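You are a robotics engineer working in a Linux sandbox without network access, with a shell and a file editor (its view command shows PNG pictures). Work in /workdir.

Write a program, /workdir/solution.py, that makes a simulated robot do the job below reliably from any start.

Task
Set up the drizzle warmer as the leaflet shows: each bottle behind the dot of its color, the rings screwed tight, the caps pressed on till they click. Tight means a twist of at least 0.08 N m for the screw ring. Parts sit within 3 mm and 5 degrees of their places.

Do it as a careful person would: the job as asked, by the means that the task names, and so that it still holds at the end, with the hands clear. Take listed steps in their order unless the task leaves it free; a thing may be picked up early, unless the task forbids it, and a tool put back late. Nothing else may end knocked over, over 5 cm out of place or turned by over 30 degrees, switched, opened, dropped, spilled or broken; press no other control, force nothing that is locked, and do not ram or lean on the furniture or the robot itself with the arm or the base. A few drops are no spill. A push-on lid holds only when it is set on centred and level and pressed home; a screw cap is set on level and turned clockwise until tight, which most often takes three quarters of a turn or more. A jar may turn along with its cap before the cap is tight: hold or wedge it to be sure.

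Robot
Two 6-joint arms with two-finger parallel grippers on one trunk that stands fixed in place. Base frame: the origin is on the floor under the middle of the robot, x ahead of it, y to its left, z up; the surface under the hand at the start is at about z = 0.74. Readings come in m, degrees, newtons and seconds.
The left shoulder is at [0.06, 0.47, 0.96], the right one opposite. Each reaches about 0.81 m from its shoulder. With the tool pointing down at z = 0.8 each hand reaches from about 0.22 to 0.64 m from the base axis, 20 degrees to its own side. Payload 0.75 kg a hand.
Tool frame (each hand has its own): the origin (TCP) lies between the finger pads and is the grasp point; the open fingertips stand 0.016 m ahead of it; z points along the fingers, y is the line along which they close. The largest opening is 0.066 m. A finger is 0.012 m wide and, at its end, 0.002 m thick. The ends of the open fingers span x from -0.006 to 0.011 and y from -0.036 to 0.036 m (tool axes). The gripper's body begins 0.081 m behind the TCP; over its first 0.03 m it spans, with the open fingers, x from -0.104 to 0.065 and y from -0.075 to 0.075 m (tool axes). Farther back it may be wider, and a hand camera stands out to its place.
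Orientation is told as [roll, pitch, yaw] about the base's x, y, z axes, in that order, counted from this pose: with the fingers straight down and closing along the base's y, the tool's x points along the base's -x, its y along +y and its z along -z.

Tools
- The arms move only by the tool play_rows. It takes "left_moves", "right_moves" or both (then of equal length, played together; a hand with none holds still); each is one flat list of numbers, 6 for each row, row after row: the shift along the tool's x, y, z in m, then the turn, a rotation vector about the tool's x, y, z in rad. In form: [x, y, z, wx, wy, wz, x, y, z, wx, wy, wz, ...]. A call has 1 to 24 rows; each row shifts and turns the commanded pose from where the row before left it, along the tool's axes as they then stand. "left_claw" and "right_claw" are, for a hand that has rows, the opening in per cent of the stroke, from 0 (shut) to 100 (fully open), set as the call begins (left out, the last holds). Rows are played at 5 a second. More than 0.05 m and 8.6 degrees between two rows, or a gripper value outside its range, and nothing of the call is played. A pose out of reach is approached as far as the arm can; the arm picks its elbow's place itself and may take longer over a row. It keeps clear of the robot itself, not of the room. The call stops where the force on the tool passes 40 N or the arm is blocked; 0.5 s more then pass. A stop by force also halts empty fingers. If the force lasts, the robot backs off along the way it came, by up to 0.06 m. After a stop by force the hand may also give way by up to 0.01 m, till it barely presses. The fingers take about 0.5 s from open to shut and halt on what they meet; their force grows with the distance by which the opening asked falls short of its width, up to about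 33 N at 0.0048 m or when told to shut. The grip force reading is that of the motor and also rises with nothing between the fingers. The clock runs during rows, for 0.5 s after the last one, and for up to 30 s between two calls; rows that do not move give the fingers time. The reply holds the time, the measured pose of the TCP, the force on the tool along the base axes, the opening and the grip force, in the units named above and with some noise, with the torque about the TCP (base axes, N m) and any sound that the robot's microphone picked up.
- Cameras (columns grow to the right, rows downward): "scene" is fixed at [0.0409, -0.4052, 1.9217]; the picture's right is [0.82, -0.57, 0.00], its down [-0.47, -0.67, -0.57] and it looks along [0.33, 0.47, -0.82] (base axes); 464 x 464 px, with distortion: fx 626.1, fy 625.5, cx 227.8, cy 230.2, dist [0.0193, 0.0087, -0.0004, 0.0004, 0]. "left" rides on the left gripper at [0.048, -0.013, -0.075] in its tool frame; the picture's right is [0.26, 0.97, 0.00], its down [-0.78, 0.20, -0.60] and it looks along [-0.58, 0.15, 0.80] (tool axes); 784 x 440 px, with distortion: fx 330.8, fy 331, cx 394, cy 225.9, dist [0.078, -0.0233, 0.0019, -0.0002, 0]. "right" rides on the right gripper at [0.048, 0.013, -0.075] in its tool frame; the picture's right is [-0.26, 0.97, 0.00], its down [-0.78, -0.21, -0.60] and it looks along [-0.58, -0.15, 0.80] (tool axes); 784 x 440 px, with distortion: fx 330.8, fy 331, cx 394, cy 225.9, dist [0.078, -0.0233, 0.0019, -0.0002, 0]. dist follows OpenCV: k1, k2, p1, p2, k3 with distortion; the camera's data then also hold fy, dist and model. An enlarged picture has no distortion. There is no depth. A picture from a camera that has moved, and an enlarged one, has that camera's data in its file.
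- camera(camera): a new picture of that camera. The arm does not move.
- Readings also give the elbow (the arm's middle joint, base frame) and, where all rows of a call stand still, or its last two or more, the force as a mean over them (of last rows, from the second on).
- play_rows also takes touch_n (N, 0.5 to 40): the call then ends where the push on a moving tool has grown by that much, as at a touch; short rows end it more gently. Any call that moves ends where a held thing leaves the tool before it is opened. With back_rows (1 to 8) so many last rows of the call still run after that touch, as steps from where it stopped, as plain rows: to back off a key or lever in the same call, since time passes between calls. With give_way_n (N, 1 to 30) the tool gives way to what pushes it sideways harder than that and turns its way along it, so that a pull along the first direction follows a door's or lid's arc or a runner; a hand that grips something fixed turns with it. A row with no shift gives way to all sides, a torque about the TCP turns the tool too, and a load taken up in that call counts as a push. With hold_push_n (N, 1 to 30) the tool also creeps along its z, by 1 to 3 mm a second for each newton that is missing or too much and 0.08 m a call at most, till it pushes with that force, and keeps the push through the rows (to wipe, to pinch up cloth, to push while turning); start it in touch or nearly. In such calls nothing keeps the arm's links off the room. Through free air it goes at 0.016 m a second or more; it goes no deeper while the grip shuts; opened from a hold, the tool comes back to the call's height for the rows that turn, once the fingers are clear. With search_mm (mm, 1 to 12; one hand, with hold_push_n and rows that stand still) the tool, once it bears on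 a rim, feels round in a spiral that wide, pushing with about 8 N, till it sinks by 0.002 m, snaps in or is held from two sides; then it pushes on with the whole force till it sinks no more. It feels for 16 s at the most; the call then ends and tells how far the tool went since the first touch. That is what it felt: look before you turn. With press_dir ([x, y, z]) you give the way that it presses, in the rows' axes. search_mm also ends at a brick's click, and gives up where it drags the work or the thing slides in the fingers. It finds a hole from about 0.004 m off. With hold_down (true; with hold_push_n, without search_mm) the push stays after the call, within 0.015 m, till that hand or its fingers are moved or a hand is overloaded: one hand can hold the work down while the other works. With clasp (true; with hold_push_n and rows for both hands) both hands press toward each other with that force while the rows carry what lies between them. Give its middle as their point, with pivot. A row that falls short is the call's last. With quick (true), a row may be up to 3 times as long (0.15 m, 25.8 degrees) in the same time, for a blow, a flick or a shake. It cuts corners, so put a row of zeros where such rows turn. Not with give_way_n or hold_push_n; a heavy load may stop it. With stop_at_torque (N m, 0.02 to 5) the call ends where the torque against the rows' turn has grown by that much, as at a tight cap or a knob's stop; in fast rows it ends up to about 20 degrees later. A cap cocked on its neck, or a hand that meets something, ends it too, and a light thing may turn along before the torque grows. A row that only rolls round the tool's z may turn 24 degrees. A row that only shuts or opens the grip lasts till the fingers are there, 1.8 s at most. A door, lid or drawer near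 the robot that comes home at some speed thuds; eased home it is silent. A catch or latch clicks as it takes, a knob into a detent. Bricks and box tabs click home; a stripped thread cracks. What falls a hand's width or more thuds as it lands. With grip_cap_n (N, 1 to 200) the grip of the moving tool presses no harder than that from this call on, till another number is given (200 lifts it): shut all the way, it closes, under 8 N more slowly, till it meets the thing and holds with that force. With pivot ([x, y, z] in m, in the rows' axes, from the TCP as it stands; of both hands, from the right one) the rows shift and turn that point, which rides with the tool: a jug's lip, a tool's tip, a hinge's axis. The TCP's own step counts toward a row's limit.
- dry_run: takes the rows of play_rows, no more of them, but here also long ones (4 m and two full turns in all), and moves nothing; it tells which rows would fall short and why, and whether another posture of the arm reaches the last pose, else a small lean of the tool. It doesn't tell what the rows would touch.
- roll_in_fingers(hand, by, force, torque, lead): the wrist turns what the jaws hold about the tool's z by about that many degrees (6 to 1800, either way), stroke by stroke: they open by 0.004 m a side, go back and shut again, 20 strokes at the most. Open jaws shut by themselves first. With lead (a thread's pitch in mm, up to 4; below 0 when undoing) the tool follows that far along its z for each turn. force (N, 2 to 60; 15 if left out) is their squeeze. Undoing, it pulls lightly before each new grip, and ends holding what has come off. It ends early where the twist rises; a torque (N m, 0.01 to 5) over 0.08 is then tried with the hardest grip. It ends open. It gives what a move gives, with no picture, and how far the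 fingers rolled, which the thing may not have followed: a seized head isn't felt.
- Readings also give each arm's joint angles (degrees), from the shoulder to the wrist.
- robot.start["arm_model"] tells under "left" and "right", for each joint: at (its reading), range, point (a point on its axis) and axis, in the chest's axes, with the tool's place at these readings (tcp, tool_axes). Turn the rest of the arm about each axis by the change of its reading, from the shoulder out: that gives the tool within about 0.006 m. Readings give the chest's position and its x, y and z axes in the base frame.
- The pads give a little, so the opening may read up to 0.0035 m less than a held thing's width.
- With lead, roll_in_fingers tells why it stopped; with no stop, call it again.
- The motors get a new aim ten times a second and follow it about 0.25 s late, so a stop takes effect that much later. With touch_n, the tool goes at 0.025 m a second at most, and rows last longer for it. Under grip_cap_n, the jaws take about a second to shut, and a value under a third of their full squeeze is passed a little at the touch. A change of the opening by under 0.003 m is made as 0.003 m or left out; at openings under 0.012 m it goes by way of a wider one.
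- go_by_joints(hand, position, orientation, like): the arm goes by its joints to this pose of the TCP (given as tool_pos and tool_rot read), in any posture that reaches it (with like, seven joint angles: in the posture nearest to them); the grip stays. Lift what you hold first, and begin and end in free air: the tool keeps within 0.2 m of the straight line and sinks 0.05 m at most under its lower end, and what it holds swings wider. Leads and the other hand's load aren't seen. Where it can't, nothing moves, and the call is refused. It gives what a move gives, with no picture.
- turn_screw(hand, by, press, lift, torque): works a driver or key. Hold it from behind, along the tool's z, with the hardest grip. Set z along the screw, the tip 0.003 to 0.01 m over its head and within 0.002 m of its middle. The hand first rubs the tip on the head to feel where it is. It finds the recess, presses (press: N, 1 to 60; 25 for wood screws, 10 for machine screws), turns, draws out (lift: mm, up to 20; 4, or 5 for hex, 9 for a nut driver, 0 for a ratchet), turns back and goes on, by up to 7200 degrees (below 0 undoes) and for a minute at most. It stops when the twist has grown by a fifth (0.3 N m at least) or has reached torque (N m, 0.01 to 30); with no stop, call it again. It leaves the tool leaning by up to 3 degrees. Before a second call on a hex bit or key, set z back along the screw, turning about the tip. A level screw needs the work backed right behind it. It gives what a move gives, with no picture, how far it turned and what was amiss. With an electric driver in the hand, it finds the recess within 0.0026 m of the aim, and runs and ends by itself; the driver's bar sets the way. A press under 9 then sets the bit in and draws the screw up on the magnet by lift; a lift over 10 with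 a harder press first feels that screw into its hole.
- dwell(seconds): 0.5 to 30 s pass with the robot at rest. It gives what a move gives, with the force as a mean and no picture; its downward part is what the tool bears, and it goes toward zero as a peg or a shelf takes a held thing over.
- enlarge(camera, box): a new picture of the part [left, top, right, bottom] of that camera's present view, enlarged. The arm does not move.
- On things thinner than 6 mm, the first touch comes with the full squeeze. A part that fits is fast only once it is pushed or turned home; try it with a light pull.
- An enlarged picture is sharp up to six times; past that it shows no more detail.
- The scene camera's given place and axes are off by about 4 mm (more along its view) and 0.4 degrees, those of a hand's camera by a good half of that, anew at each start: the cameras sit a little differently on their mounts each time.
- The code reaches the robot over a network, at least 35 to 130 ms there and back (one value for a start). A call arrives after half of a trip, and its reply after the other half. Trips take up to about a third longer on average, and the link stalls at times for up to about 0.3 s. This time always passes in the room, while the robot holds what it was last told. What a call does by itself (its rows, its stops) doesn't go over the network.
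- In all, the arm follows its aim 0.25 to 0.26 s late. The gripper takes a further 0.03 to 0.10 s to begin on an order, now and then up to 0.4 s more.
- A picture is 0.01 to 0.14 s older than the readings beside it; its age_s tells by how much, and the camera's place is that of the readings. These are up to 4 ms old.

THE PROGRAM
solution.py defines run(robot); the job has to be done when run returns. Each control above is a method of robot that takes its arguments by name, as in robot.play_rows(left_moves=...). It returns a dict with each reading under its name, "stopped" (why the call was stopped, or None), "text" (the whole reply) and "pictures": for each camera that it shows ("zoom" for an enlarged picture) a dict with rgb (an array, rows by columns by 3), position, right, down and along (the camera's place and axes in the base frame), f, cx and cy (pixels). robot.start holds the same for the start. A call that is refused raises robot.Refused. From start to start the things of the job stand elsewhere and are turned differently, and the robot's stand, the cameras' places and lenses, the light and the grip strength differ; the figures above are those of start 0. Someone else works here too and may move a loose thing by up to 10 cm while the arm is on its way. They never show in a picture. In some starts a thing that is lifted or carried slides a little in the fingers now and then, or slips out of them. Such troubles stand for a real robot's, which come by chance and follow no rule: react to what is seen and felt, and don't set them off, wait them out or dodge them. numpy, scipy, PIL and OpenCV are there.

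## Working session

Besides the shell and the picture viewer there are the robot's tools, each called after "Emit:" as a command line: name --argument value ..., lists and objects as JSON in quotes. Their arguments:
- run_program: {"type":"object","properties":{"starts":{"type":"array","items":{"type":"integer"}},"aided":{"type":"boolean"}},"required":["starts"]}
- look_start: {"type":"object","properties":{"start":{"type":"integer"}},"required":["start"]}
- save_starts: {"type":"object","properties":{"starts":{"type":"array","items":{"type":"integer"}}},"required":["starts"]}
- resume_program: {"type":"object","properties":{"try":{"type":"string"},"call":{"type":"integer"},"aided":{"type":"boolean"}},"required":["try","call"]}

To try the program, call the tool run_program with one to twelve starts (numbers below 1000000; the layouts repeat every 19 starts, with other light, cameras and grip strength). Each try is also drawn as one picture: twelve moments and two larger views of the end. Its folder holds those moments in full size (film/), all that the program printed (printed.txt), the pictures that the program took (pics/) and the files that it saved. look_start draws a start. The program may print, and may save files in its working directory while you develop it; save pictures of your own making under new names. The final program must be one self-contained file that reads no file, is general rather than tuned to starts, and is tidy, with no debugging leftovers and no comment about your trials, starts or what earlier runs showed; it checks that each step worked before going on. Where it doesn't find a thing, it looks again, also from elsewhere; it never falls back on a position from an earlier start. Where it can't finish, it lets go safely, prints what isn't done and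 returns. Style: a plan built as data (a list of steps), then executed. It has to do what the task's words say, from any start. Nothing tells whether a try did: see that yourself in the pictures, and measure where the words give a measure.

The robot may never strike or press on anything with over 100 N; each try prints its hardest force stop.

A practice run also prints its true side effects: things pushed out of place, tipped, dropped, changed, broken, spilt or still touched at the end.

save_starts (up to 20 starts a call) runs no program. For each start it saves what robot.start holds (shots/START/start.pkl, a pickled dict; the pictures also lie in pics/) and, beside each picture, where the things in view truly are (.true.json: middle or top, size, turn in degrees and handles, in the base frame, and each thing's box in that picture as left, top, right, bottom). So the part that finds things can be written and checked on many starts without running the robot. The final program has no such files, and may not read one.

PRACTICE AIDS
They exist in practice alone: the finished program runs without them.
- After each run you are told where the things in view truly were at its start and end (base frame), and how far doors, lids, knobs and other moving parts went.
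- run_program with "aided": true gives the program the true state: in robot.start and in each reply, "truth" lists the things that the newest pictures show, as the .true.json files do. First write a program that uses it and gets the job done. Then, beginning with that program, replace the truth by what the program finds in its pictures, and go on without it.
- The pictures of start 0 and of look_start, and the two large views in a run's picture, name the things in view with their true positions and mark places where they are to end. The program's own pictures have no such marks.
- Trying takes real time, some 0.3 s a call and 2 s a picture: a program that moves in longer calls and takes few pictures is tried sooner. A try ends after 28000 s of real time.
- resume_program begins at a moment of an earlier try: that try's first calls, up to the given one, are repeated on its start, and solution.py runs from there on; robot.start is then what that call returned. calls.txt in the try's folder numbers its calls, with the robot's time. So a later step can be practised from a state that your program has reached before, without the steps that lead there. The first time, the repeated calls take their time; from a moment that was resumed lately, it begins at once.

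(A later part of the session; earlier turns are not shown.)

```bash
cd /workdir && cat src/55_route.py && cat src/27_parts.py
```

```text
# ---------------------------------------------------------------------------------------------
# Choosing grasps, and where to set a part down in between when no single grasp will do
# ---------------------------------------------------------------------------------------------

STEEPEST = 53 * DEG
HOP_COST = 4.0


def way_out(kind, pose):
    """The direction in which the open fingers slide off a part."""
    return pose[:3, 2] if kind.shape.long else Z


def strain(arm, poses):
    """How awkward every tool pose is for the arm; infinite if it is out of reach."""
    q = arm.joints(poses) - arm.errors[:6]
    margins = np.minimum(q - JOINT_LOW, JOINT_HIGH - q)
    cost = (np.maximum(1 - margins / (25 * DEG), 0) ** 2).sum(1) * 2 + 0.15 * (q[:, [3, 5]] ** 2).sum(1)
    return np.where(margins.min(1) > 0, cost, np.inf)


def pose_costs(arm, poses, opening, terrain, rise):
    """What it costs to come from the offset `rise` onto every tool pose; near a failed one, more."""
    tilt = np.arccos(np.clip(-poses[:, 2, 2], -1, 1))
    before = poses + frame(rise) - np.eye(4)
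    cost = np.maximum(strain(arm, poses), strain(arm, before)) + (tilt / (35 * DEG)) ** 2
    for failed in arm.shunned:
        cost += 8 * np.exp(-((poses - failed) ** 2 * [3, 3, 3, 1000]).sum((1, 2)))
    fine = np.isfinite(cost)
    if fine.any():
        room = np.min([terrain.room(arm, some[fine], opening) for some in [poses] + [before] * (norm(rise[:2]) > 5 * MM)], 0)
        cost[fine] += np.where(room > 0, (np.maximum(9 * MM - room, 0) / (3.5 * MM)) ** 2, np.inf)
    return cost


class Choices:
    """For a part at one pose: the best hold of every family for every arm, and what it costs.

    The line along which the fingers close on a short part may slope by up to `slope`.
    """

    def __init__(self, arms, kind, pose, terrain, rise, slope=5 * DEG):
        self.pose = pose
        tools = pose @ kind.tools
        slopes = abs(tools[:, 2, 1]) * (not kind.shape.long)
        level = (-tools[:, 2, 2] > np.cos(STEEPEST)) & (slopes < np.sin(slope))
        costs = np.full((len(arms), len(tools)), np.inf)
        for cost, arm in zip(costs, arms):
            for opening in set(kind.openings[level]):
                some = level & (kind.openings == opening)
                cost[some] = pose_costs(arm, tools[some], opening, terrain, way_out(kind, pose) * rise)
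        by_family = (costs + np.where(slopes > np.sin(5 * DEG), 3 + 15 * slopes, 0))[:, kind.families]
        self.cost = by_family.min(2)
        self.hold = kind.families[np.arange(len(kind.families)), by_family.argmin(2)]


class Move:
    """One pick and put: `hold` takes the part; held as `final` is, it is to come to `target`.

    `station` is the pose in which it then comes to rest, or None if the target is its seat.
    """

    def __init__(self, thing, arm, hold, final, target, cost, station=None):
        self.thing, self.arm, self.hold, self.final = thing, arm, hold, final
        self.target, self.cost, self.station = target, cost, station


def route(arms, thing, start, finish, stations=(), may_arrive=True):
    """The first move on the cheapest way from `start` to `finish` (Choices), by way of any stations.

    At a station a part may be let go leaning by one pitch step; it then rocks onto its foot.
    A part that does not lie flat on the table is always set down there first.
    """
    kind = thing.kind
    holding, makeshift, pitch = np.array([(hold.cost, hold.grip.makeshift, hold.pitch - kind.pitch)
                                          for hold in (kind.holds[k] for k in kind.families[:, 0])]).T
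    arrive = finish.cost + np.where(makeshift, np.inf, (pitch / (22 * DEG)) ** 2 + (np.minimum(abs(pitch), 53 * DEG) / (38 * DEG)) ** 6)
    ways = np.full((*arrive.shape, 1), np.inf)
    if stations:
        picks = np.array([station.cost for station in stations])
        puts = picks[..., kind.neighbours[kind.shut]] + [0, 1.5, 1.5]
        for _ in range(3):
            ahead = (picks + holding + np.minimum(arrive, ways.min(2))).min((1, 2))
            ways = (puts + ahead[:, None, None, None] + HOP_COST).transpose(1, 2, 0, 3).reshape(*arrive.shape, -1)
    totals = start.cost + holding + np.array([arrive + (0 if may_arrive and thing.at_rest else np.inf), ways.min(2)])
    stops, a, family = np.unravel_index(totals.argmin(), totals.shape)
    hold = kind.holds[start.hold[a, family]]
    if not stops:
        return Move(thing, arms[a], hold, kind.holds[finish.hold[a, family]], finish.pose, totals.min())
    index, step = divmod(ways[a, family].argmin(), 3)
    station, family = stations[index], kind.shut[family]
    put = kind.holds[station.hold[a, kind.neighbours[family, step]]]
    final = next(h for h in (kind.holds[k] for k in kind.families[family]) if h.facing == put.facing)
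    return Move(thing, arms[a], hold, final, station.pose @ put.tool @ inverse(final.tool), totals.min(), station.pose)
# ---------------------------------------------------------------------------------------------
# The kit and the gripper. Every part's origin is the middle of its foot. The warmer's origin lies
# under the middle of its well, its x axis runs along the well and its dots are on the -y side.
# ---------------------------------------------------------------------------------------------

SLOT_X = (-84, -28, 28, 84)
DOT_Y, DOT_RADIUS = -46, 9.4
PROBE_HOLE = (135, 0)
# Heights of the parts' feet: on the warmer, above the table; on a bottle, above the bottle's foot.
WARMER_TOP, LINER_SEAT, COVER_SEAT, BOTTLE_SEAT, PROBE_SEAT = np.array([50, 16, 53.5, 20, 16]) * MM
NOZZLE_SEAT, RING_START, RING_SEAT, CAP_SEAT = np.array([102, 98.8, 93, 126.7]) * MM

WARMER = Shape(
    Loft([(0, 152, 56, 8), (50, 152, 56, 8)], at=(0, -12), rims={1: LIGHT_IN}),
    Loft([(16, 115.8, 25.8, 1.5), (50, 115.8, 25.8, 1.5)], hollow=True, rims={1: DARK_IN}),
    Loft([(16, 2.6, 2.6, 1.6), (50, 2.6, 2.6, 1.6)], at=PROBE_HOLE, hollow=True, rims={1: DARK_IN}),
    *[Loft([(49.9, DOT_RADIUS), (50, DOT_RADIUS)], at=(x, DOT_Y), rims={1: DARK_IN}) for x in SLOT_X])
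LINER = Shape(
    Loft([(0, 114.8, 24.8, 5.5), (45.6, 114.8, 24.8, 5.5)]),
    Loft([(2, 112.5, 22.2, 3.2), (45.6, 112.5, 22.2, 3.2)], hollow=True, rims={1: DARK_IN}))
COVER = Shape(
    Loft([(0, 119, 29, 1), (13, 119, 29, 1)], rims={1: PURPLE_IN}),
    Loft([(0, 116, 26, 1), (9, 116, 26, 1)], hollow=True),
    *[Loft([(9, 18.8, 18.8, 7), (13, 18.8, 18.8, 7)], at=(x, 0), hollow=True, rims={0: ANY, 1: ANY}) for x in SLOT_X])
BOTTLE = Shape(
    Loft([(0, 18, 18, 8.5), (72, 18, 18, 8.5), (78.7, 18, 18, 8.5), (86, 12.2, 12.2, 5.5)],
         rims={0: ANY, 1: ANY, 2: ANY, 3: ANY}, limbs={0: ANY, 1: ANY}),
    Loft([(86, 11.5), (93, 11.5), (94, 12.2), (100.5, 12.2), (102, 11.4)], rims={4: ANY}),
    Loft([(102, 7.9), (107.8, 7.9), (110, 6.5)], rims={2: ANY}, limbs={0: ANY}),
    Loft([(110, 5), (110.05, 5)], rims={1: DARK_IN}))
NOZZLE = Shape(
    Loft([(0, 12), (2, 12)], rims={1: ANY}),
    Loft([(2, 9.5), (13, 9.5), (24, 6.05)], rims={0: ANY, 2: ANY}, limbs={0: ANY, 1: ANY}),
    Loft([(24, 4), (31.3, 4), (33, 2.8)], rims={2: ANY}, limbs={0: ANY}),
    Loft([(30, 1.3), (33, 1.3)], hollow=True, rims={1: DARK_IN}))
RING = Shape(
    Loft([(0, 16.6), (13, 16.6), (14, 15.5)], rims={0: ANY, 1: ANY}, limbs={0: ANY}),
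    Loft([(0, 13), (11.3, 13), (11.4, 10.5), (14, 10.5)], hollow=True, rims={3: ANY}))
CAP = Shape(
    Loft([(0, 7), (9.4, 7), (16, 7), (18, 6.3), (19, 5.4)], rims={0: ANY, 1: ANY, 3: ANY, 4: ANY}, limbs={0: ANY, 1: ANY}),
    Loft([(0, 4.3), (9, 4.3)], hollow=True, rims={0: DARK_IN}))
PROBE = Shape(
    Loft([(66, 4), (68.3, 14.4), (79.3, 14.4), (80.5, 13)], rims={1: ANY, 2: ANY, 3: ANY}, limbs={1: ANY}),
    Loft([(0, 0.5), (3, 2), (66, 2)], limbs={0: ANY, 1: ANY}))
STAND = Shape(
    Loft([(0, 25, 25, 1), (42, 25, 25, 1)], rims={1: ANY}),
    Loft([(10, 2.6), (42, 2.6)], hollow=True, rims={1: DARK_IN}))

FINGERTIP = np.array([4.3, 0, 16.4]) * MM
STROKE, SLACK = 66 * MM, 12 * MM
PITCH_STEP = 7.5
ALL_ROUND = np.arange(0, 360, 7.5)


def opening_for(width):
    return min(width + SLACK, STROKE)


class Grip:
    """Where the fingers take a part (mm, degrees): their tips `height` above its foot and `aside` from
    its middle, where it is `width` wide. The tool may face `facings` in the part's frame, pitch about
    its closing line by up to `pitch`, and lean across that line by `leans`; the fingers open by `slack`.
    A `makeshift` serves only to move the part. What is pinched by a thin wall comes into line with the fingers.
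    """

    def __init__(self, height, width, pitch, facings=ALL_ROUND, leans=(0,), aside=0, cost=0.0, makeshift=False, slack=12):
        self.height, self.width, self.aside, self.pinch = height * MM, width * MM, aside * MM, width < 4
        self.opening = min(self.width + slack * MM, STROKE)
        self.pitches = np.arange(-(pitch // PITCH_STEP), pitch // PITCH_STEP + 1) * PITCH_STEP
        self.facings, self.leans, self.cost, self.makeshift = facings, leans, cost, makeshift


class Hold:
    """A grip at one facing, lean and pitch; `tool` is the tool's pose in the part's frame."""

    def __init__(self, grip, facing, lean, pitch):
        self.grip, self.facing, self.pitch = grip, facing * DEG, pitch * DEG
        axes = turn(X * lean * DEG) @ turn(-Y * self.pitch) @ DOWN
        tips = Y * grip.aside + Z * (grip.height + (2 + 4 * abs(np.sin(self.pitch))) * MM) + axes[:, 2] * 2 * MM
        self.tool = flat(0, 0, 0, self.facing) @ frame(tips - axes @ FINGERTIP, axes)
        self.cost = grip.cost + grip.pinch * (lean / 25) ** 2


class Kind:
    """A sort of part.

    period: the turn about its axis after which it looks the same (0 if round);
    sure: the support from which a sighting needs no closer look;
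    rests: the ways it can lie on the table, as (lean of its axis, height of its origin);
    tint: how its colour differs from the table's; marks: points on it (mm) that help to calibrate;
    pitch: the one at which it is best held for putting it in place.
    Holds that differ only by the part's symmetry form a family. Its neighbours differ by a pitch step,
    and it is `shut` into another one if the part turns as the fingers close.
    """

    def __init__(self, name, shape, count, period, sure, rests, grips=(), tint=None, marks=(), pitch=0):
        self.name, self.shape, self.count, self.period, self.sure = name, shape, count, period * DEG, sure
        self.tint, self.marks, self.pitch = tint, np.array(marks) * MM, pitch * DEG
        self.rests = [frame((-np.sin(lean * DEG) * shape.height / 2, 0, lift * MM), turn(Y * lean * DEG))
                      for lean, lift in rests]
        self.holds, members = [], {}
        for grip in grips:
            for facing, lean, pitch in itertools.product(grip.facings, grip.leans, grip.pitches):
                members.setdefault((grip, facing % period if period else 0, lean, pitch), []).append(len(self.holds))
                self.holds.append(Hold(grip, facing, lean, pitch))
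        self.tools = np.array([hold.tool for hold in self.holds])
        self.openings = np.array([hold.grip.opening for hold in self.holds])
        self.families = np.array(list(members.values()))
        order = {family: index for index, family in enumerate(members)}
        self.neighbours = np.array([[order.get((*family[:3], family[3] + step * PITCH_STEP), index) for step in (0, -1, 1)]
                                    for family, index in order.items()])
        self.shut = np.array([order[grip, facing, 0 if grip.pinch else lean, pitch] for grip, facing, lean, pitch in order])


UPRIGHT, ALONG, ACROSS = (0, 0), (0, 180), (90, 270)
PURPLE, RED = unit(np.array([[1, -6, 5], [9, -5, -4.0]]))
KINDS = {kind.name: kind for kind in (
    Kind("warmer", WARMER, 1, 360, 0.4, [UPRIGHT], marks=[(x, y, 50) for x in (-100, 100) for y in (-46, 26)]),
    Kind("cover", COVER, 1, 180, 0.55, [UPRIGHT], [Grip(3, 58, 45, ALONG), Grip(5, 18.4, 38, ACROSS, cost=2)],
         PURPLE, [(-84, 0, 12), (84, 0, 12)]),
    Kind("liner", LINER, 1, 180, 0.72, [UPRIGHT],
         [Grip(28, 50, 45, ALONG), Grip(37, 50, 45, ALONG, cost=2), Grip(27, 52, 30, ALONG, (-14, 14), cost=5),
          *[Grip(34, 2.5, 30, ALONG, range(-45, 46, 15), aside, 4, True, 24) for aside in (-23.6, 23.6)]]),
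    Kind("stand", STAND, 1, 90, 0.6, [UPRIGHT]),
    Kind("bottle", BOTTLE, 4, 90, 0.44, [UPRIGHT, (90, 18)], [Grip(90, 24.4, 143, ALL_ROUND[::2])], marks=[(0, 0, 85)]),
    Kind("ring", RING, 4, 0, 0.55, [UPRIGHT, (90, 16.4), (180, 14)],
         [Grip(4, 32.8, 180), Grip(7, 32.8, 53, cost=2, makeshift=True),
          *[Grip(6, 9, 45, aside=aside, cost=6, makeshift=True) for aside in (-12, 12)]], PURPLE, [(0, 0, 11)]),
    Kind("cap", CAP, 4, 0, 0.7, [UPRIGHT, (90, 7), (180, 19)],
         [Grip(5, 14, 180), Grip(7.5, 19, 0, leans=(-90, 90), cost=2, makeshift=True)], RED),
    Kind("thermometer", PROBE, 1, 0, 0.6, [(79.3, 1.4)], [Grip(69, 28.8, 128, slack=7)], pitch=20),
    Kind("nozzle", NOZZLE, 4, 0, 0.6, [UPRIGHT, (105, 12.1)],
         [Grip(5, 19, 158), Grip(24, 8, 53, cost=3, makeshift=True)]))}

# One finger in the tool frame (mm), with y counted outward from its tip.
FINGER_PIECES = [np.array([[-0.9, 0, 16.3], [9.4, 0, 16.5], [9.4, 2, 16.5], [-0.9, 2, 16.3],
                           [-24, 6.3, -48], [20.3, 5.4, -38], [20.3, 24.4, -38], [-24, 30, -48]]),
                 np.array([(x, y, z) for x, z in ((15, -37), (26, -45), (28, -51), (25, -57), (20, -71),
                                                  (-31, -71), (-30, -50)) for y in (6, 30)])]
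FINGER_PLANES = [ConvexHull(piece * MM).equations for piece in FINGER_PIECES]
FINGER_EDGES = [([9.38, 0, 16.51], [-0.87, -0.16, 16.2], Z),
                ([-0.87, -0.16, 16.2], [-15.22, 3.78, -23.8], -X),
                ([9.19, 2.89, 14.56], [14.97, 14.44, -13.44], X)]


class Fingertips:
    """The edges that the open fingers show against the room."""
    radius, long = 0.04, False

    @staticmethod
    def edges(eye, spacing):
        return [(*line_samples(*((np.array([start, end]) * MM + Y * STROKE / 2) * [1, side, 1]), out, spacing), DARK_IN)
                for start, end, out in FINGER_EDGES for side in (1, -1)]

    @staticmethod
    def hides(points, eye):
        return np.zeros(len(points), bool)


FINGERTIPS = Fingertips()
```

```bash
cd /workdir && cat src/65_handling.py && cat src/30_arm.py
```

```text
# ---------------------------------------------------------------------------------------------
# Taking parts up and setting them down
# ---------------------------------------------------------------------------------------------

MOST_HOPS = 6


class Load:
    """A part between an arm's fingers; `hold` is its pose in the tool's frame.

    `refuge` tells where it can be set down: the pose to let go of it in, and the one it then takes.
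    """

    def __init__(self, thing, hold, grip, opening, refuge):
        self.thing, self.hold, self.grip, self.refuge = thing, hold, grip, refuge
        self.opening = min(opening, grip.width)

    @property
    def points(self):
        surface = self.thing.kind.shape.surface
        return apply(self.hold, surface[::len(surface) // 150 + 1])

    def tool_for(self, pose):
        return pose @ inverse(self.hold)

    def follow(self, arm):
        self.thing.pose = arm.here @ self.hold
        if arm.opening < 0.4 * self.opening - 1.2 * MM or "left the tool" in (arm.reply["stopped"] or ""):
            arm.load, self.thing.lost = None, True
            raise Setback(f"the {self.thing.kind.name} slipped out of the fingers")


def clearing_height(thing, tool, way=Z):
    """How far the tool has to draw back for its fingertips to be well clear of a thing."""
    return max(((thing.points - apply(tool, FINGERTIP)) @ way).max() + 10 * MM, 18 * MM)


def take(world, move):
    """Goes to a part, looks whether it is still there, and picks it up."""
    arm, thing, hold, kind = move.arm, move.thing, move.hold, move.thing.kind
    out = way_out(kind, thing.pose)
    rise = clearing_height(thing, thing.pose @ hold.tool, out)
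    arm.grip(hold.grip.opening)
    world.travel(arm, shifted(thing.pose @ hold.tool, out * (rise + 18 * MM)))
    views = [arm.look(thing.points, 8 * MM)]
    freedom = on_table(thing, 2.5) if thing.at_rest else anyhow(thing, 1.5)
    fit = Fit(kind.shape, thing.pose, views, freedom, solids_round(thing, world.others(thing)))
    if not thing.shown_by(fit):
        thing.lost = True
        raise Setback(f"the {kind.name} is not where it was")
    thing.pose = fit.pose
    if righted(thing, views) is not fit.pose:
        thing.lost = True
        raise Setback(f"the {kind.name} seems to lie the other way round")
    grasp = thing.pose @ hold.tool
    top = shifted(grasp, out * rise)
    arm.shunned.append(grasp)
    arm.settle(shifted(top, -out * 6 * MM), shifted(top, out * 8 * MM), FINGERTIP, 1.2 * MM)
    arm.settle(grasp, top, FINGERTIP, 1.8 * MM, afresh=False)
    if arm.miss(grasp, FINGERTIP)[2] < -1.5 * MM:
        arm.lower(grasp, FINGERTIP)
    arrived = norm(arm.miss(grasp, FINGERTIP)) < 3.5 * MM
    if arrived:
        arm.grip(0, rows=4)
    if not -4.5 * MM < arm.opening - hold.grip.width < 2 * MM + SLACK * hold.grip.pinch:
        thing.lost = True
        raise Setback(f"the fingers did not {'close on' if arrived else 'get down beside'} the {kind.name}")
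    arm.shunned.pop()
    thing.seat, astray = move.target if move.station is None else None, not thing.at_rest
    offset = arm.miss(grasp, FINGERTIP) @ arm.here[:3, :3] * [1, 0, 1]
    taken = grasp @ inverse(move.final.tool)
    arm.load = Load(thing, shifted(inverse(move.final.tool), offset), hold.grip, arm.opening,
                    (taken, taken) if move.station is None else (move.target, move.station))
    arm.lift(60 * MM if astray else 20 * MM)
    if astray:
        with contextlib.suppress(Setback):
            check_hold(arm)


def check_hold(arm, view=None):
    """Finds out how the part sits between the fingers; it may have slid, or rolled into line with them."""
    load, shape = arm.load, arm.load.thing.kind.shape
    view = view or arm.look(load.thing.points, 6 * MM)
    axes, pivot = arm.here[:3, :3], apply(arm.here, FINGERTIP - 4 * MM * Z)
    spin, askew, fits = min(0.1 / shape.radius, 3), shape.long * load.hold[1, 2], []
    rolls = np.linspace(0, askew, 1 + int(abs(askew) / (2 * DEG)))
    pitches = np.array([0, -5, 5, 10] if shape is PROBE else [0]) * DEG
    poses = [swung(load.thing.pose, pivot, axes @ [-roll, pitch, 0]) for roll in rolls for pitch in pitches]
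    for slide in (1, 4):
        spins = 0.3 * spin + (len(rolls) > 1), slide * spin, 0.3 * spin
        fits.append(max((Fit(shape, pose, [view], freedoms((slide, 0.3, slide), spins, axes, pose[:3, 3] - pivot))
                         for pose in poses), key=lambda fit: fit.support))
        if fits[0].support > load.thing.kind.sure:
            break
    fit = fits[-1] if fits[-1].support > fits[0].support + 0.05 else fits[0]
    if fit.support < SEEN * load.thing.kind.sure:
        raise Setback(f"the {load.thing.kind.name} cannot be made out between the fingers")
    load.hold, load.thing.pose = inverse(arm.here) @ fit.pose, fit.pose


def let_go(arm):
    thing, opening = arm.load.thing, arm.load.grip.opening
    arm.rest()
    arm.load = None
    arm.grip(opening, rows=2)
    arm.lift(clearing_height(thing, arm.here) + 18 * MM)


def set_down(world, arm):
    """Puts the held part on the table."""
    load, (target, station) = arm.load, arm.load.refuge
    world.travel(arm, shifted(load.tool_for(target), Z * 25 * MM))
    try:
        check_hold(arm)
    except Setback:
        target = shifted(target, Z * 2 * MM)
    else:
        target = shifted(target, Z * (TABLE - apply(target, load.thing.kind.shape.surface)[:, 2].min()))
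    goal = load.tool_for(target)
    top = shifted(goal, Z * 16 * MM)
    arm.settle(shifted(goal, Z * 4 * MM), top, FINGERTIP, 1.5 * MM)
    arm.drop(shifted(goal, -Z * MM), top)
    let_go(arm)
    load.thing.pose = station


def bring(world, things, seat, rise, bearers=()):
    """Gets one of some like parts into a hand that can put it on a seat; returns that arm."""
    for _ in range(MOST_HOPS):
        world.find_lost()
        move = world.best_move(things, seat, rise, bearers)
        if not np.isfinite(move.cost):
            move.thing.lost = True
            raise Setback(f"no way is open to bring a {move.thing.kind.name} to its place")
        take(world, move)
        if move.station is None:
            return move.arm
        set_down(world, move.arm)
        things = [move.thing]
    raise Setback(f"the {things[0].kind.name} does not come to lie as it should")


def leave_here(arm):
    """Lowers the held part onto whatever is under it."""
    thing = arm.load.thing
    arm.slide(Z * (TABLE - thing.points[:, 2].min()), touch_n=15)
    let_go(arm)
    thing.lost = True


def free_hands(world, anywhere=False):
    """After a setback: sets down whatever is held and draws both hands back."""
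    for arm in world.arms:
        if not arm.load and not arm.parked:
            arm.rest()
            arm.grip(opening_for(arm.opening), rows=2)
            arm.lift(40 * MM)
    for arm in world.arms:
        if arm.load and anywhere:
            leave_here(arm)
        elif arm.load:
            arm.lift(50 * MM)
            set_down(world, arm)
# ---------------------------------------------------------------------------------------------
# One arm: calibrated pose, motion with friction compensation, gripper and camera
# ---------------------------------------------------------------------------------------------

ROW_SHIFT, ROW_TURN, ROW_SPIN, MAX_ROWS = 0.048, 8.3 * DEG, 23 * DEG, 24
CAMERA_PLACE = np.array([0.048, -0.013, -0.075])
# Six joint offsets, four sags per unit of torque, then shift and turn of the camera and of the arm's foot.
ERROR_SPREAD = np.r_[[3 * DEG] * 6, np.array([0.02, 0.05, 0.1, 0.1]) * DEG,
                     [3 * MM] * 3, [0.3 * DEG] * 3, [2 * MM] * 3, [0.2 * DEG] * 3]
# A joint rests short of its aim by: a bias, a share of its load, and friction without and with load.
LAG_GUESS = np.array([[0, 0, 0.17, 0], [0, -0.11, 0.1, 0.08], [0, -0.09, 0.15, 0.06],
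                      [0, 0, 0.1, 0], [0, 0, 0.15, 0], [0, 0, 0.15, 0]]) * DEG
LAG_SPREAD = np.array([0.1, 0.04, 0.1, 0.03]) * DEG
LAG_NOISE = 0.12 * DEG
DROP_BIAS = np.array([0, -0.15, -0.15, 0, 0, 0]) * DEG
BLOCKED, ASTRAY = 4 * MM, 20 * MM
RUN_UP = np.array([0, 1.6, 2.2, 0, 1.2, 0]) * DEG
RUN_UP_HEIGHT, SHOULDER_SHARE = 10 * MM, 0.75


class Lag:
    """How far each joint rests short of its aim; learnt from the arm's own moves."""

    def __init__(self, linkage, bias=np.zeros(6)):
        self.linkage, self.fit = linkage, LAG_GUESS + np.outer(bias, [1, 0, 0, 0])
        self.normal, self.moment = np.tile(np.diag(LAG_SPREAD ** -2.0), (6, 1, 1)), self.fit * LAG_SPREAD ** -2.0

    def terms(self, q, ways):
        load = self.linkage.gravity(q)
        return np.c_[np.ones(6), load, ways, ways * abs(load)]

    def __call__(self, q, ways):
        return (self.terms(q, ways) * self.fit).sum(1)

    def learn(self, q, ways, lag):
        terms = self.terms(q, ways)
        for j in np.nonzero((ways != 0) & (abs(lag - self(q, ways)) < DEG))[0]:
            self.normal[j] += np.outer(terms[j], terms[j]) / LAG_NOISE ** 2
            self.moment[j] += terms[j] * lag[j] / LAG_NOISE ** 2
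            self.fit[j] = np.linalg.solve(self.normal[j], self.moment[j])


class Arm(Linkage):
    def __init__(self, robot, side):
        start, model = robot.start, robot.start["arm_model"][side]
        super().__init__(np.array(start["chest position"]).round(3) + model["point"][1])
        self.robot, self.side = robot, side
        self.mirror = mirror = 1 if side == "left" else -1
        self.signs = np.array([-mirror, 1, 1, -mirror, 1, -mirror])
        self.errors, self.finger_sights, self.table_tint = np.zeros(len(ERROR_SPREAD)), [], None
        self.load, self.parked, self.shunned = None, False, []
        self.read(start)
        self.aim = self.pose(self.q)
        picture = start["pictures"][side]
        axes = np.array([picture[k] for k in ("right", "down", "along")]).T
        self.mount = frame(CAMERA_PLACE * [1, mirror, 1], turn(rotvec(self.aim[:3, :3].T @ axes)))
        self.picture_size = np.array(picture["rgb"].shape[1::-1])
        self.lens = View(picture, self)
        self.lag, self.drop_lag, self.trim = Lag(self), Lag(self, DROP_BIAS), np.zeros(6)

    # -- state

    def read(self, reply):
        """Takes in a reply; the rounded joint and tool readings are merged into one posture."""
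        self.reply = reply
        q = np.delete(reply[f"{self.side}_joint angles"], 2) * self.signs * DEG
        axes = Rotation.from_euler("xyz", reply[f"{self.side}_tool_rot"], degrees=True).as_matrix()
        miss = difference(frame(reply[f"{self.side}_tool_pos"], axes @ DOWN), self.pose(q))
        weights = np.array([1 / (0.1 * MM)] * 3 + [1 / (0.1 * DEG)] * 3)
        slope = self.jacobian(q) * weights[:, None]
        self.q = q + np.linalg.solve(slope.T @ slope + np.eye(6) / (0.1 * DEG) ** 2, slope.T @ (miss * weights))
        self.opening = reply[f"{self.side}_width"]

    def joint_errors(self, q, errors):
        return errors[:6] + np.r_[0, errors[6:10], 0] * self.gravity(q)

    def stand(self, errors):
        return shifted(swung(np.eye(4), self.shoulder, errors[19:]), errors[16:19])

    def tool_pose(self, q, errors):
        return self.stand(errors) @ self.pose(q + self.joint_errors(q, errors))

    def camera_pose(self, q, errors):
        return self.tool_pose(q, errors) @ nudged(self.mount, errors[10:16])

    def sight_fingers(self, views):
        """Notes where the edges of the open fingers show; this pins the camera to the tool."""
        fits = [Fit(FINGERTIPS, v.tool, [v], freedoms((3, 3, 3), (0.2, 0.2, 0.2), v.tool[:3, :3])) for v in views]
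        places = np.array([apply(inverse(fit.pose), view.eye) for fit, view in zip(fits, views)])
        for fit, place in zip(fits, places):
            if fit.support > 0.6 and norm(place - np.median(places, axis=0)) < 0.6 * MM:
                outline = fit.outlines[0]
                gaps, clear = outline.nearest_edges(2)
                weights = (clear > 0.7) * (abs(gaps) < 0.8) / (0.2 * np.sqrt(len(gaps)))
                self.finger_sights.append((apply(inverse(fit.pose), outline.points),
                                           outline.normals * weights[:, None],
                                           outline.spots + gaps[:, None] * outline.normals))

    def fingertip_misses(self, errors):
        into_camera = inverse(nudged(self.mount, errors[10:16]))
        return np.concatenate([[0]] + [((self.lens.pixels(apply(into_camera, points)) - spots) * normals).sum(1)
                                       for points, normals, spots in self.finger_sights])

    @property
    def here(self):
        """The tool's true pose."""
        return self.tool_pose(self.q, self.errors)

    @property
    def twist(self):
        """The torque about the tool's z axis."""
        return abs(np.array(self.reply[f"{self.side}_wrist_torque"]) @ self.here[:3, 2])

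    def readings_for(self, pose):
        q = self.joints(inverse(self.stand(self.errors)) @ pose)
        return q - self.joint_errors(q, self.errors)

    # -- motion

    def take_reply(self, reply):
        """Takes in the reply to a move; returns False if the move was cut short."""
        self.read(reply)
        if reply["stopped"]:
            self.aim = self.pose(self.q)
        if self.load:
            self.load.follow(self)
        return not reply["stopped"]

    def play(self, aims, **options):
        """Sends the motors through these aims, one row each; returns False if the call was cut short."""
        rows, last = [], self.aim
        for pose in aims:
            twist = difference(pose, last)
            parts = int(max(norm(twist[:3]) / ROW_SHIFT, norm(twist[3:]) / ROW_TURN)) + 1
            for _ in range(parts):
                rows.append(np.r_[twist[:3] @ last[:3, :3], twist[3:] @ last[:3, :3]] / parts)
                last = nudged(last, twist / parts)
        self.aim = last
        for part in np.array_split(np.array(rows).round(7), -(-len(rows) // MAX_ROWS)):
            if not self.take_reply(self.robot.play_rows(**{f"{self.side}_moves": part.ravel().tolist()}, **options)):
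                return False
        return True

    def spin(self, angle, step=ROW_SPIN, **options):
        """Turns the tool about its own z axis; returns False if the call was cut short."""
        rows = min(int(abs(angle) / step) + 1, MAX_ROWS)
        self.aim = self.aim @ flat(0, 0, 0, angle)
        moves = [0, 0, 0, 0, 0, float(angle) / rows] * rows
        return self.take_reply(self.robot.play_rows(**{f"{self.side}_moves": moves}, **options))

    def jump(self, q):
        """Goes to a posture by the joints; afterwards the motors' aim is known exactly."""
        aim = self.pose(q)
        angles = Rotation.from_matrix(aim[:3, :3] @ DOWN).as_euler("xyz", degrees=True)
        try:
            reply = self.robot.go_by_joints(hand=self.side, position=aim[:3, 3].tolist(), orientation=angles.tolist(),
                                            like=np.insert(q * self.signs / DEG, 2, 0).tolist())
        except self.robot.Refused:
            start = self.joints(self.aim)
            return self.play([self.pose(between) for between in
                              np.linspace(start, q, int(abs(q - start).max() / (5 * DEG)) + 2)[1:]])
        self.aim = aim
        return self.take_reply(reply)

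    def go(self, q):
        """Goes to a posture by the joints, leading each by what its friction holds back."""
        return self.jump(q + self.lag(q, np.sign(q - self.q) * (RUN_UP > 0)))

    def rest(self):
        """Aims the motors at where the arm is, so that it presses on nothing."""
        self.jump(self.q + self.lag(self.q, np.zeros(6)))

    def follow(self, path, **options):
        """Follows a list of joint readings, each joint led by what its friction holds back."""
        aims, ways, anchor = [], np.zeros(6), self.q.copy()
        travel = np.ptp(np.vstack([self.q, path]), axis=0)
        for q in path:
            moved = (abs(q - anchor) > 0.03 * DEG) & (travel > 0.1 * DEG)
            ways = np.where(moved, np.sign(q - anchor), ways)
            anchor = np.where(moved, q, anchor)
            aims.append(self.pose(q + self.lag(q, ways)))
        self.play(aims, **options)
        return ways

    def line(self, start, end, pace):
        """Joint readings along a straight move that starts and ends gently."""
        twist = difference(end, start)
        rows = int(max(norm(twist[:3]) / pace, norm(twist[3:]) / (5.5 * DEG)) * 1.3) + 3
        return [self.readings_for(nudged(start, twist * s)) for s in eased(rows)]

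    def through(self, poses, pace=6 * MM, **options):
        """Goes through some poses at an even, slow pace."""
        path = []
        for last, pose in zip([self.here, *poses], poses):
            twist = difference(pose, last)
            rows = int(max(norm(twist[:3]) / pace, norm(twist[3:]) / (2.5 * DEG))) + 1
            path += [self.readings_for(nudged(last, twist * (k + 1) / rows)) for k in range(rows)]
        self.follow(path, **options)

    def lift(self, height):
        self.move(self.within_reach(shifted(self.here, Z * height)))

    def move(self, pose, pace=0.03):
        before = self.q
        ways = self.follow(self.line(self.here, pose, pace))
        self.lag.learn(self.q, np.where(abs(self.q - before) > 2.5 * DEG, ways, 0), self.joints(self.aim) - self.q)

    def slide(self, step, shares=(0.6, 0.9, 1.0), **options):
        """Shifts the motors' aim without turning it."""
        return self.play([shifted(self.aim, step * share) for share in shares], **options)

    def miss(self, pose, point):
        """From where a point of the tool is to where `pose` puts it."""
        return apply(pose, point) - apply(self.here, point)

    def drop(self, pose, top):
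        """Comes down from `top` in one brisk move, after a run-up that takes the slack out of the joints.

        The tool nods a little about what it holds, so that the shoulder, which sticks most, keeps moving.
        """
        goal, start = self.readings_for(pose), self.readings_for(top)
        slope = self.jacobian(start)
        lever = top[:3, :3] @ (self.load.hold[:3, 3] if self.load else FINGERTIP)
        sink, nod = np.linalg.solve(slope, np.c_[np.r_[-Z, 0, 0, 0], np.r_[np.cross(lever, slope[3:, 1]), slope[3:, 1]]]).T
        nod *= max(-SHOULDER_SHARE / slope[2, 1] - sink[1], 0) / max(nod[1], 0.5)
        start -= nod * min(top[2, 3] - pose[2, 3], 25 * MM)
        ways = np.where(sink + nod < 0, -1, 1) * (RUN_UP > 0)
        back = -ways * RUN_UP
        back[1] += min((RUN_UP_HEIGHT - slope[2] @ back) / slope[2, 1], 0)
        lead = self.drop_lag(goal, ways) + self.trim
        if not any(self.jump(start + back + lead) and self.jump(start + lead) for _ in range(2)):
            raise Setback(f"the {self.side} arm has met something: {self.reply['stopped']}")
        self.jump(goal + lead)
        return ways

    def settle(self, pose, top, point=np.zeros(3), tolerance=0.6 * MM, afresh=True):
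        """Drops onto a pose in free air, trimming the joints until a point of the tool lands right."""
        if afresh:
            self.trim = np.zeros(6)
        for gain in (0.9, 0.7, 0.5, 0.0):
            ways = self.drop(pose, top)
            miss = self.miss(pose, point)
            if not afresh and miss[2] < -BLOCKED:
                break
            if norm(miss) > ASTRAY or self.reply["stopped"]:
                raise Setback(f"the {self.side} arm does not get where it should")
            self.trim += gain * (self.readings_for(pose) - self.q) * (0.5 if norm(miss) < tolerance else 1)
            if miss[2] > -BLOCKED:
                self.trim += self.drop_lag(self.q, ways)
                self.drop_lag.learn(self.q, ways, self.joints(self.aim) - self.q)
                self.trim -= self.drop_lag(self.q, ways)
            if norm(miss) < tolerance:
                break

    def lower(self, pose, point=np.zeros(3), press=4 * MM, stride=4 * MM):
        """Goes down to a pose, or until the aim is `press` farther than the tool; returns the height left."""
        owed = 0.0
        while True:
            miss = self.miss(pose, point)
            if miss[2] > -0.4 * MM or owed > press:
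                return -miss[2]
            step = min(stride, max(-miss[2], 1 * MM))
            if not self.slide(np.r_[np.clip(miss[:2], -MM, MM) * (owed < press / 2), -step], (0.5, 1.0)):
                return -self.miss(pose, point)[2]
            owed = max(owed + step - (self.miss(pose, point)[2] - miss[2]), 0)

    def grip(self, opening, force=200, rows=1):
        self.play([self.aim] * rows, grip_cap_n=force,
                  **{f"{self.side}_claw": float(np.clip(100 * opening / STROKE, 0, 100))})

    # -- camera

    def view_from(self, tool):
        """The view that the camera would have with the tool at a pose, less its picture."""
        view = copy.copy(self.lens)
        view.tool, view.pose, view.opening = tool, tool @ nudged(self.mount, self.errors[10:16]), self.opening
        return view

    def look(self, points=None, margin=0.0):
        """A picture, enlarged as far as it still shows these points with a margin round them.

        The arm is first given time to stop swinging.
        """
        self.take_reply(self.robot.dwell(seconds=0.5))
        if points is not None:
            local = apply(inverse(self.camera_pose(self.q, self.errors)), np.reshape(points, (-1, 3)))
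            spots, border = self.lens.pixels(local), margin * self.lens.focal[0] / np.maximum(local[:, 2:], 0.05)
            low, high = (spots - border).min(0), (spots + border).max(0)
            half = self.picture_size / 2 * max(((high - low) / self.picture_size).max(), 1 / 5)
            if half[0] < 0.4 * self.picture_size[0]:
                middle = np.clip((low + high) / 2, half, self.picture_size - half)
                box = np.r_[middle - half, middle + half].round().astype(int).tolist()
                return View(self.robot.enlarge(camera=self.side, box=box)["pictures"]["zoom"], self)
        return View(self.robot.camera(camera=self.side)["pictures"][self.side], self)


def eased(rows):
    """Shares of the way at the end of each row, slow over the first two and the last three rows."""
    index = np.arange(rows)
    speed = np.minimum(np.minimum((index + 1) / 2, ((rows - index) / 3) ** 1.5), 1)
    return np.cumsum(speed) / speed.sum()
```

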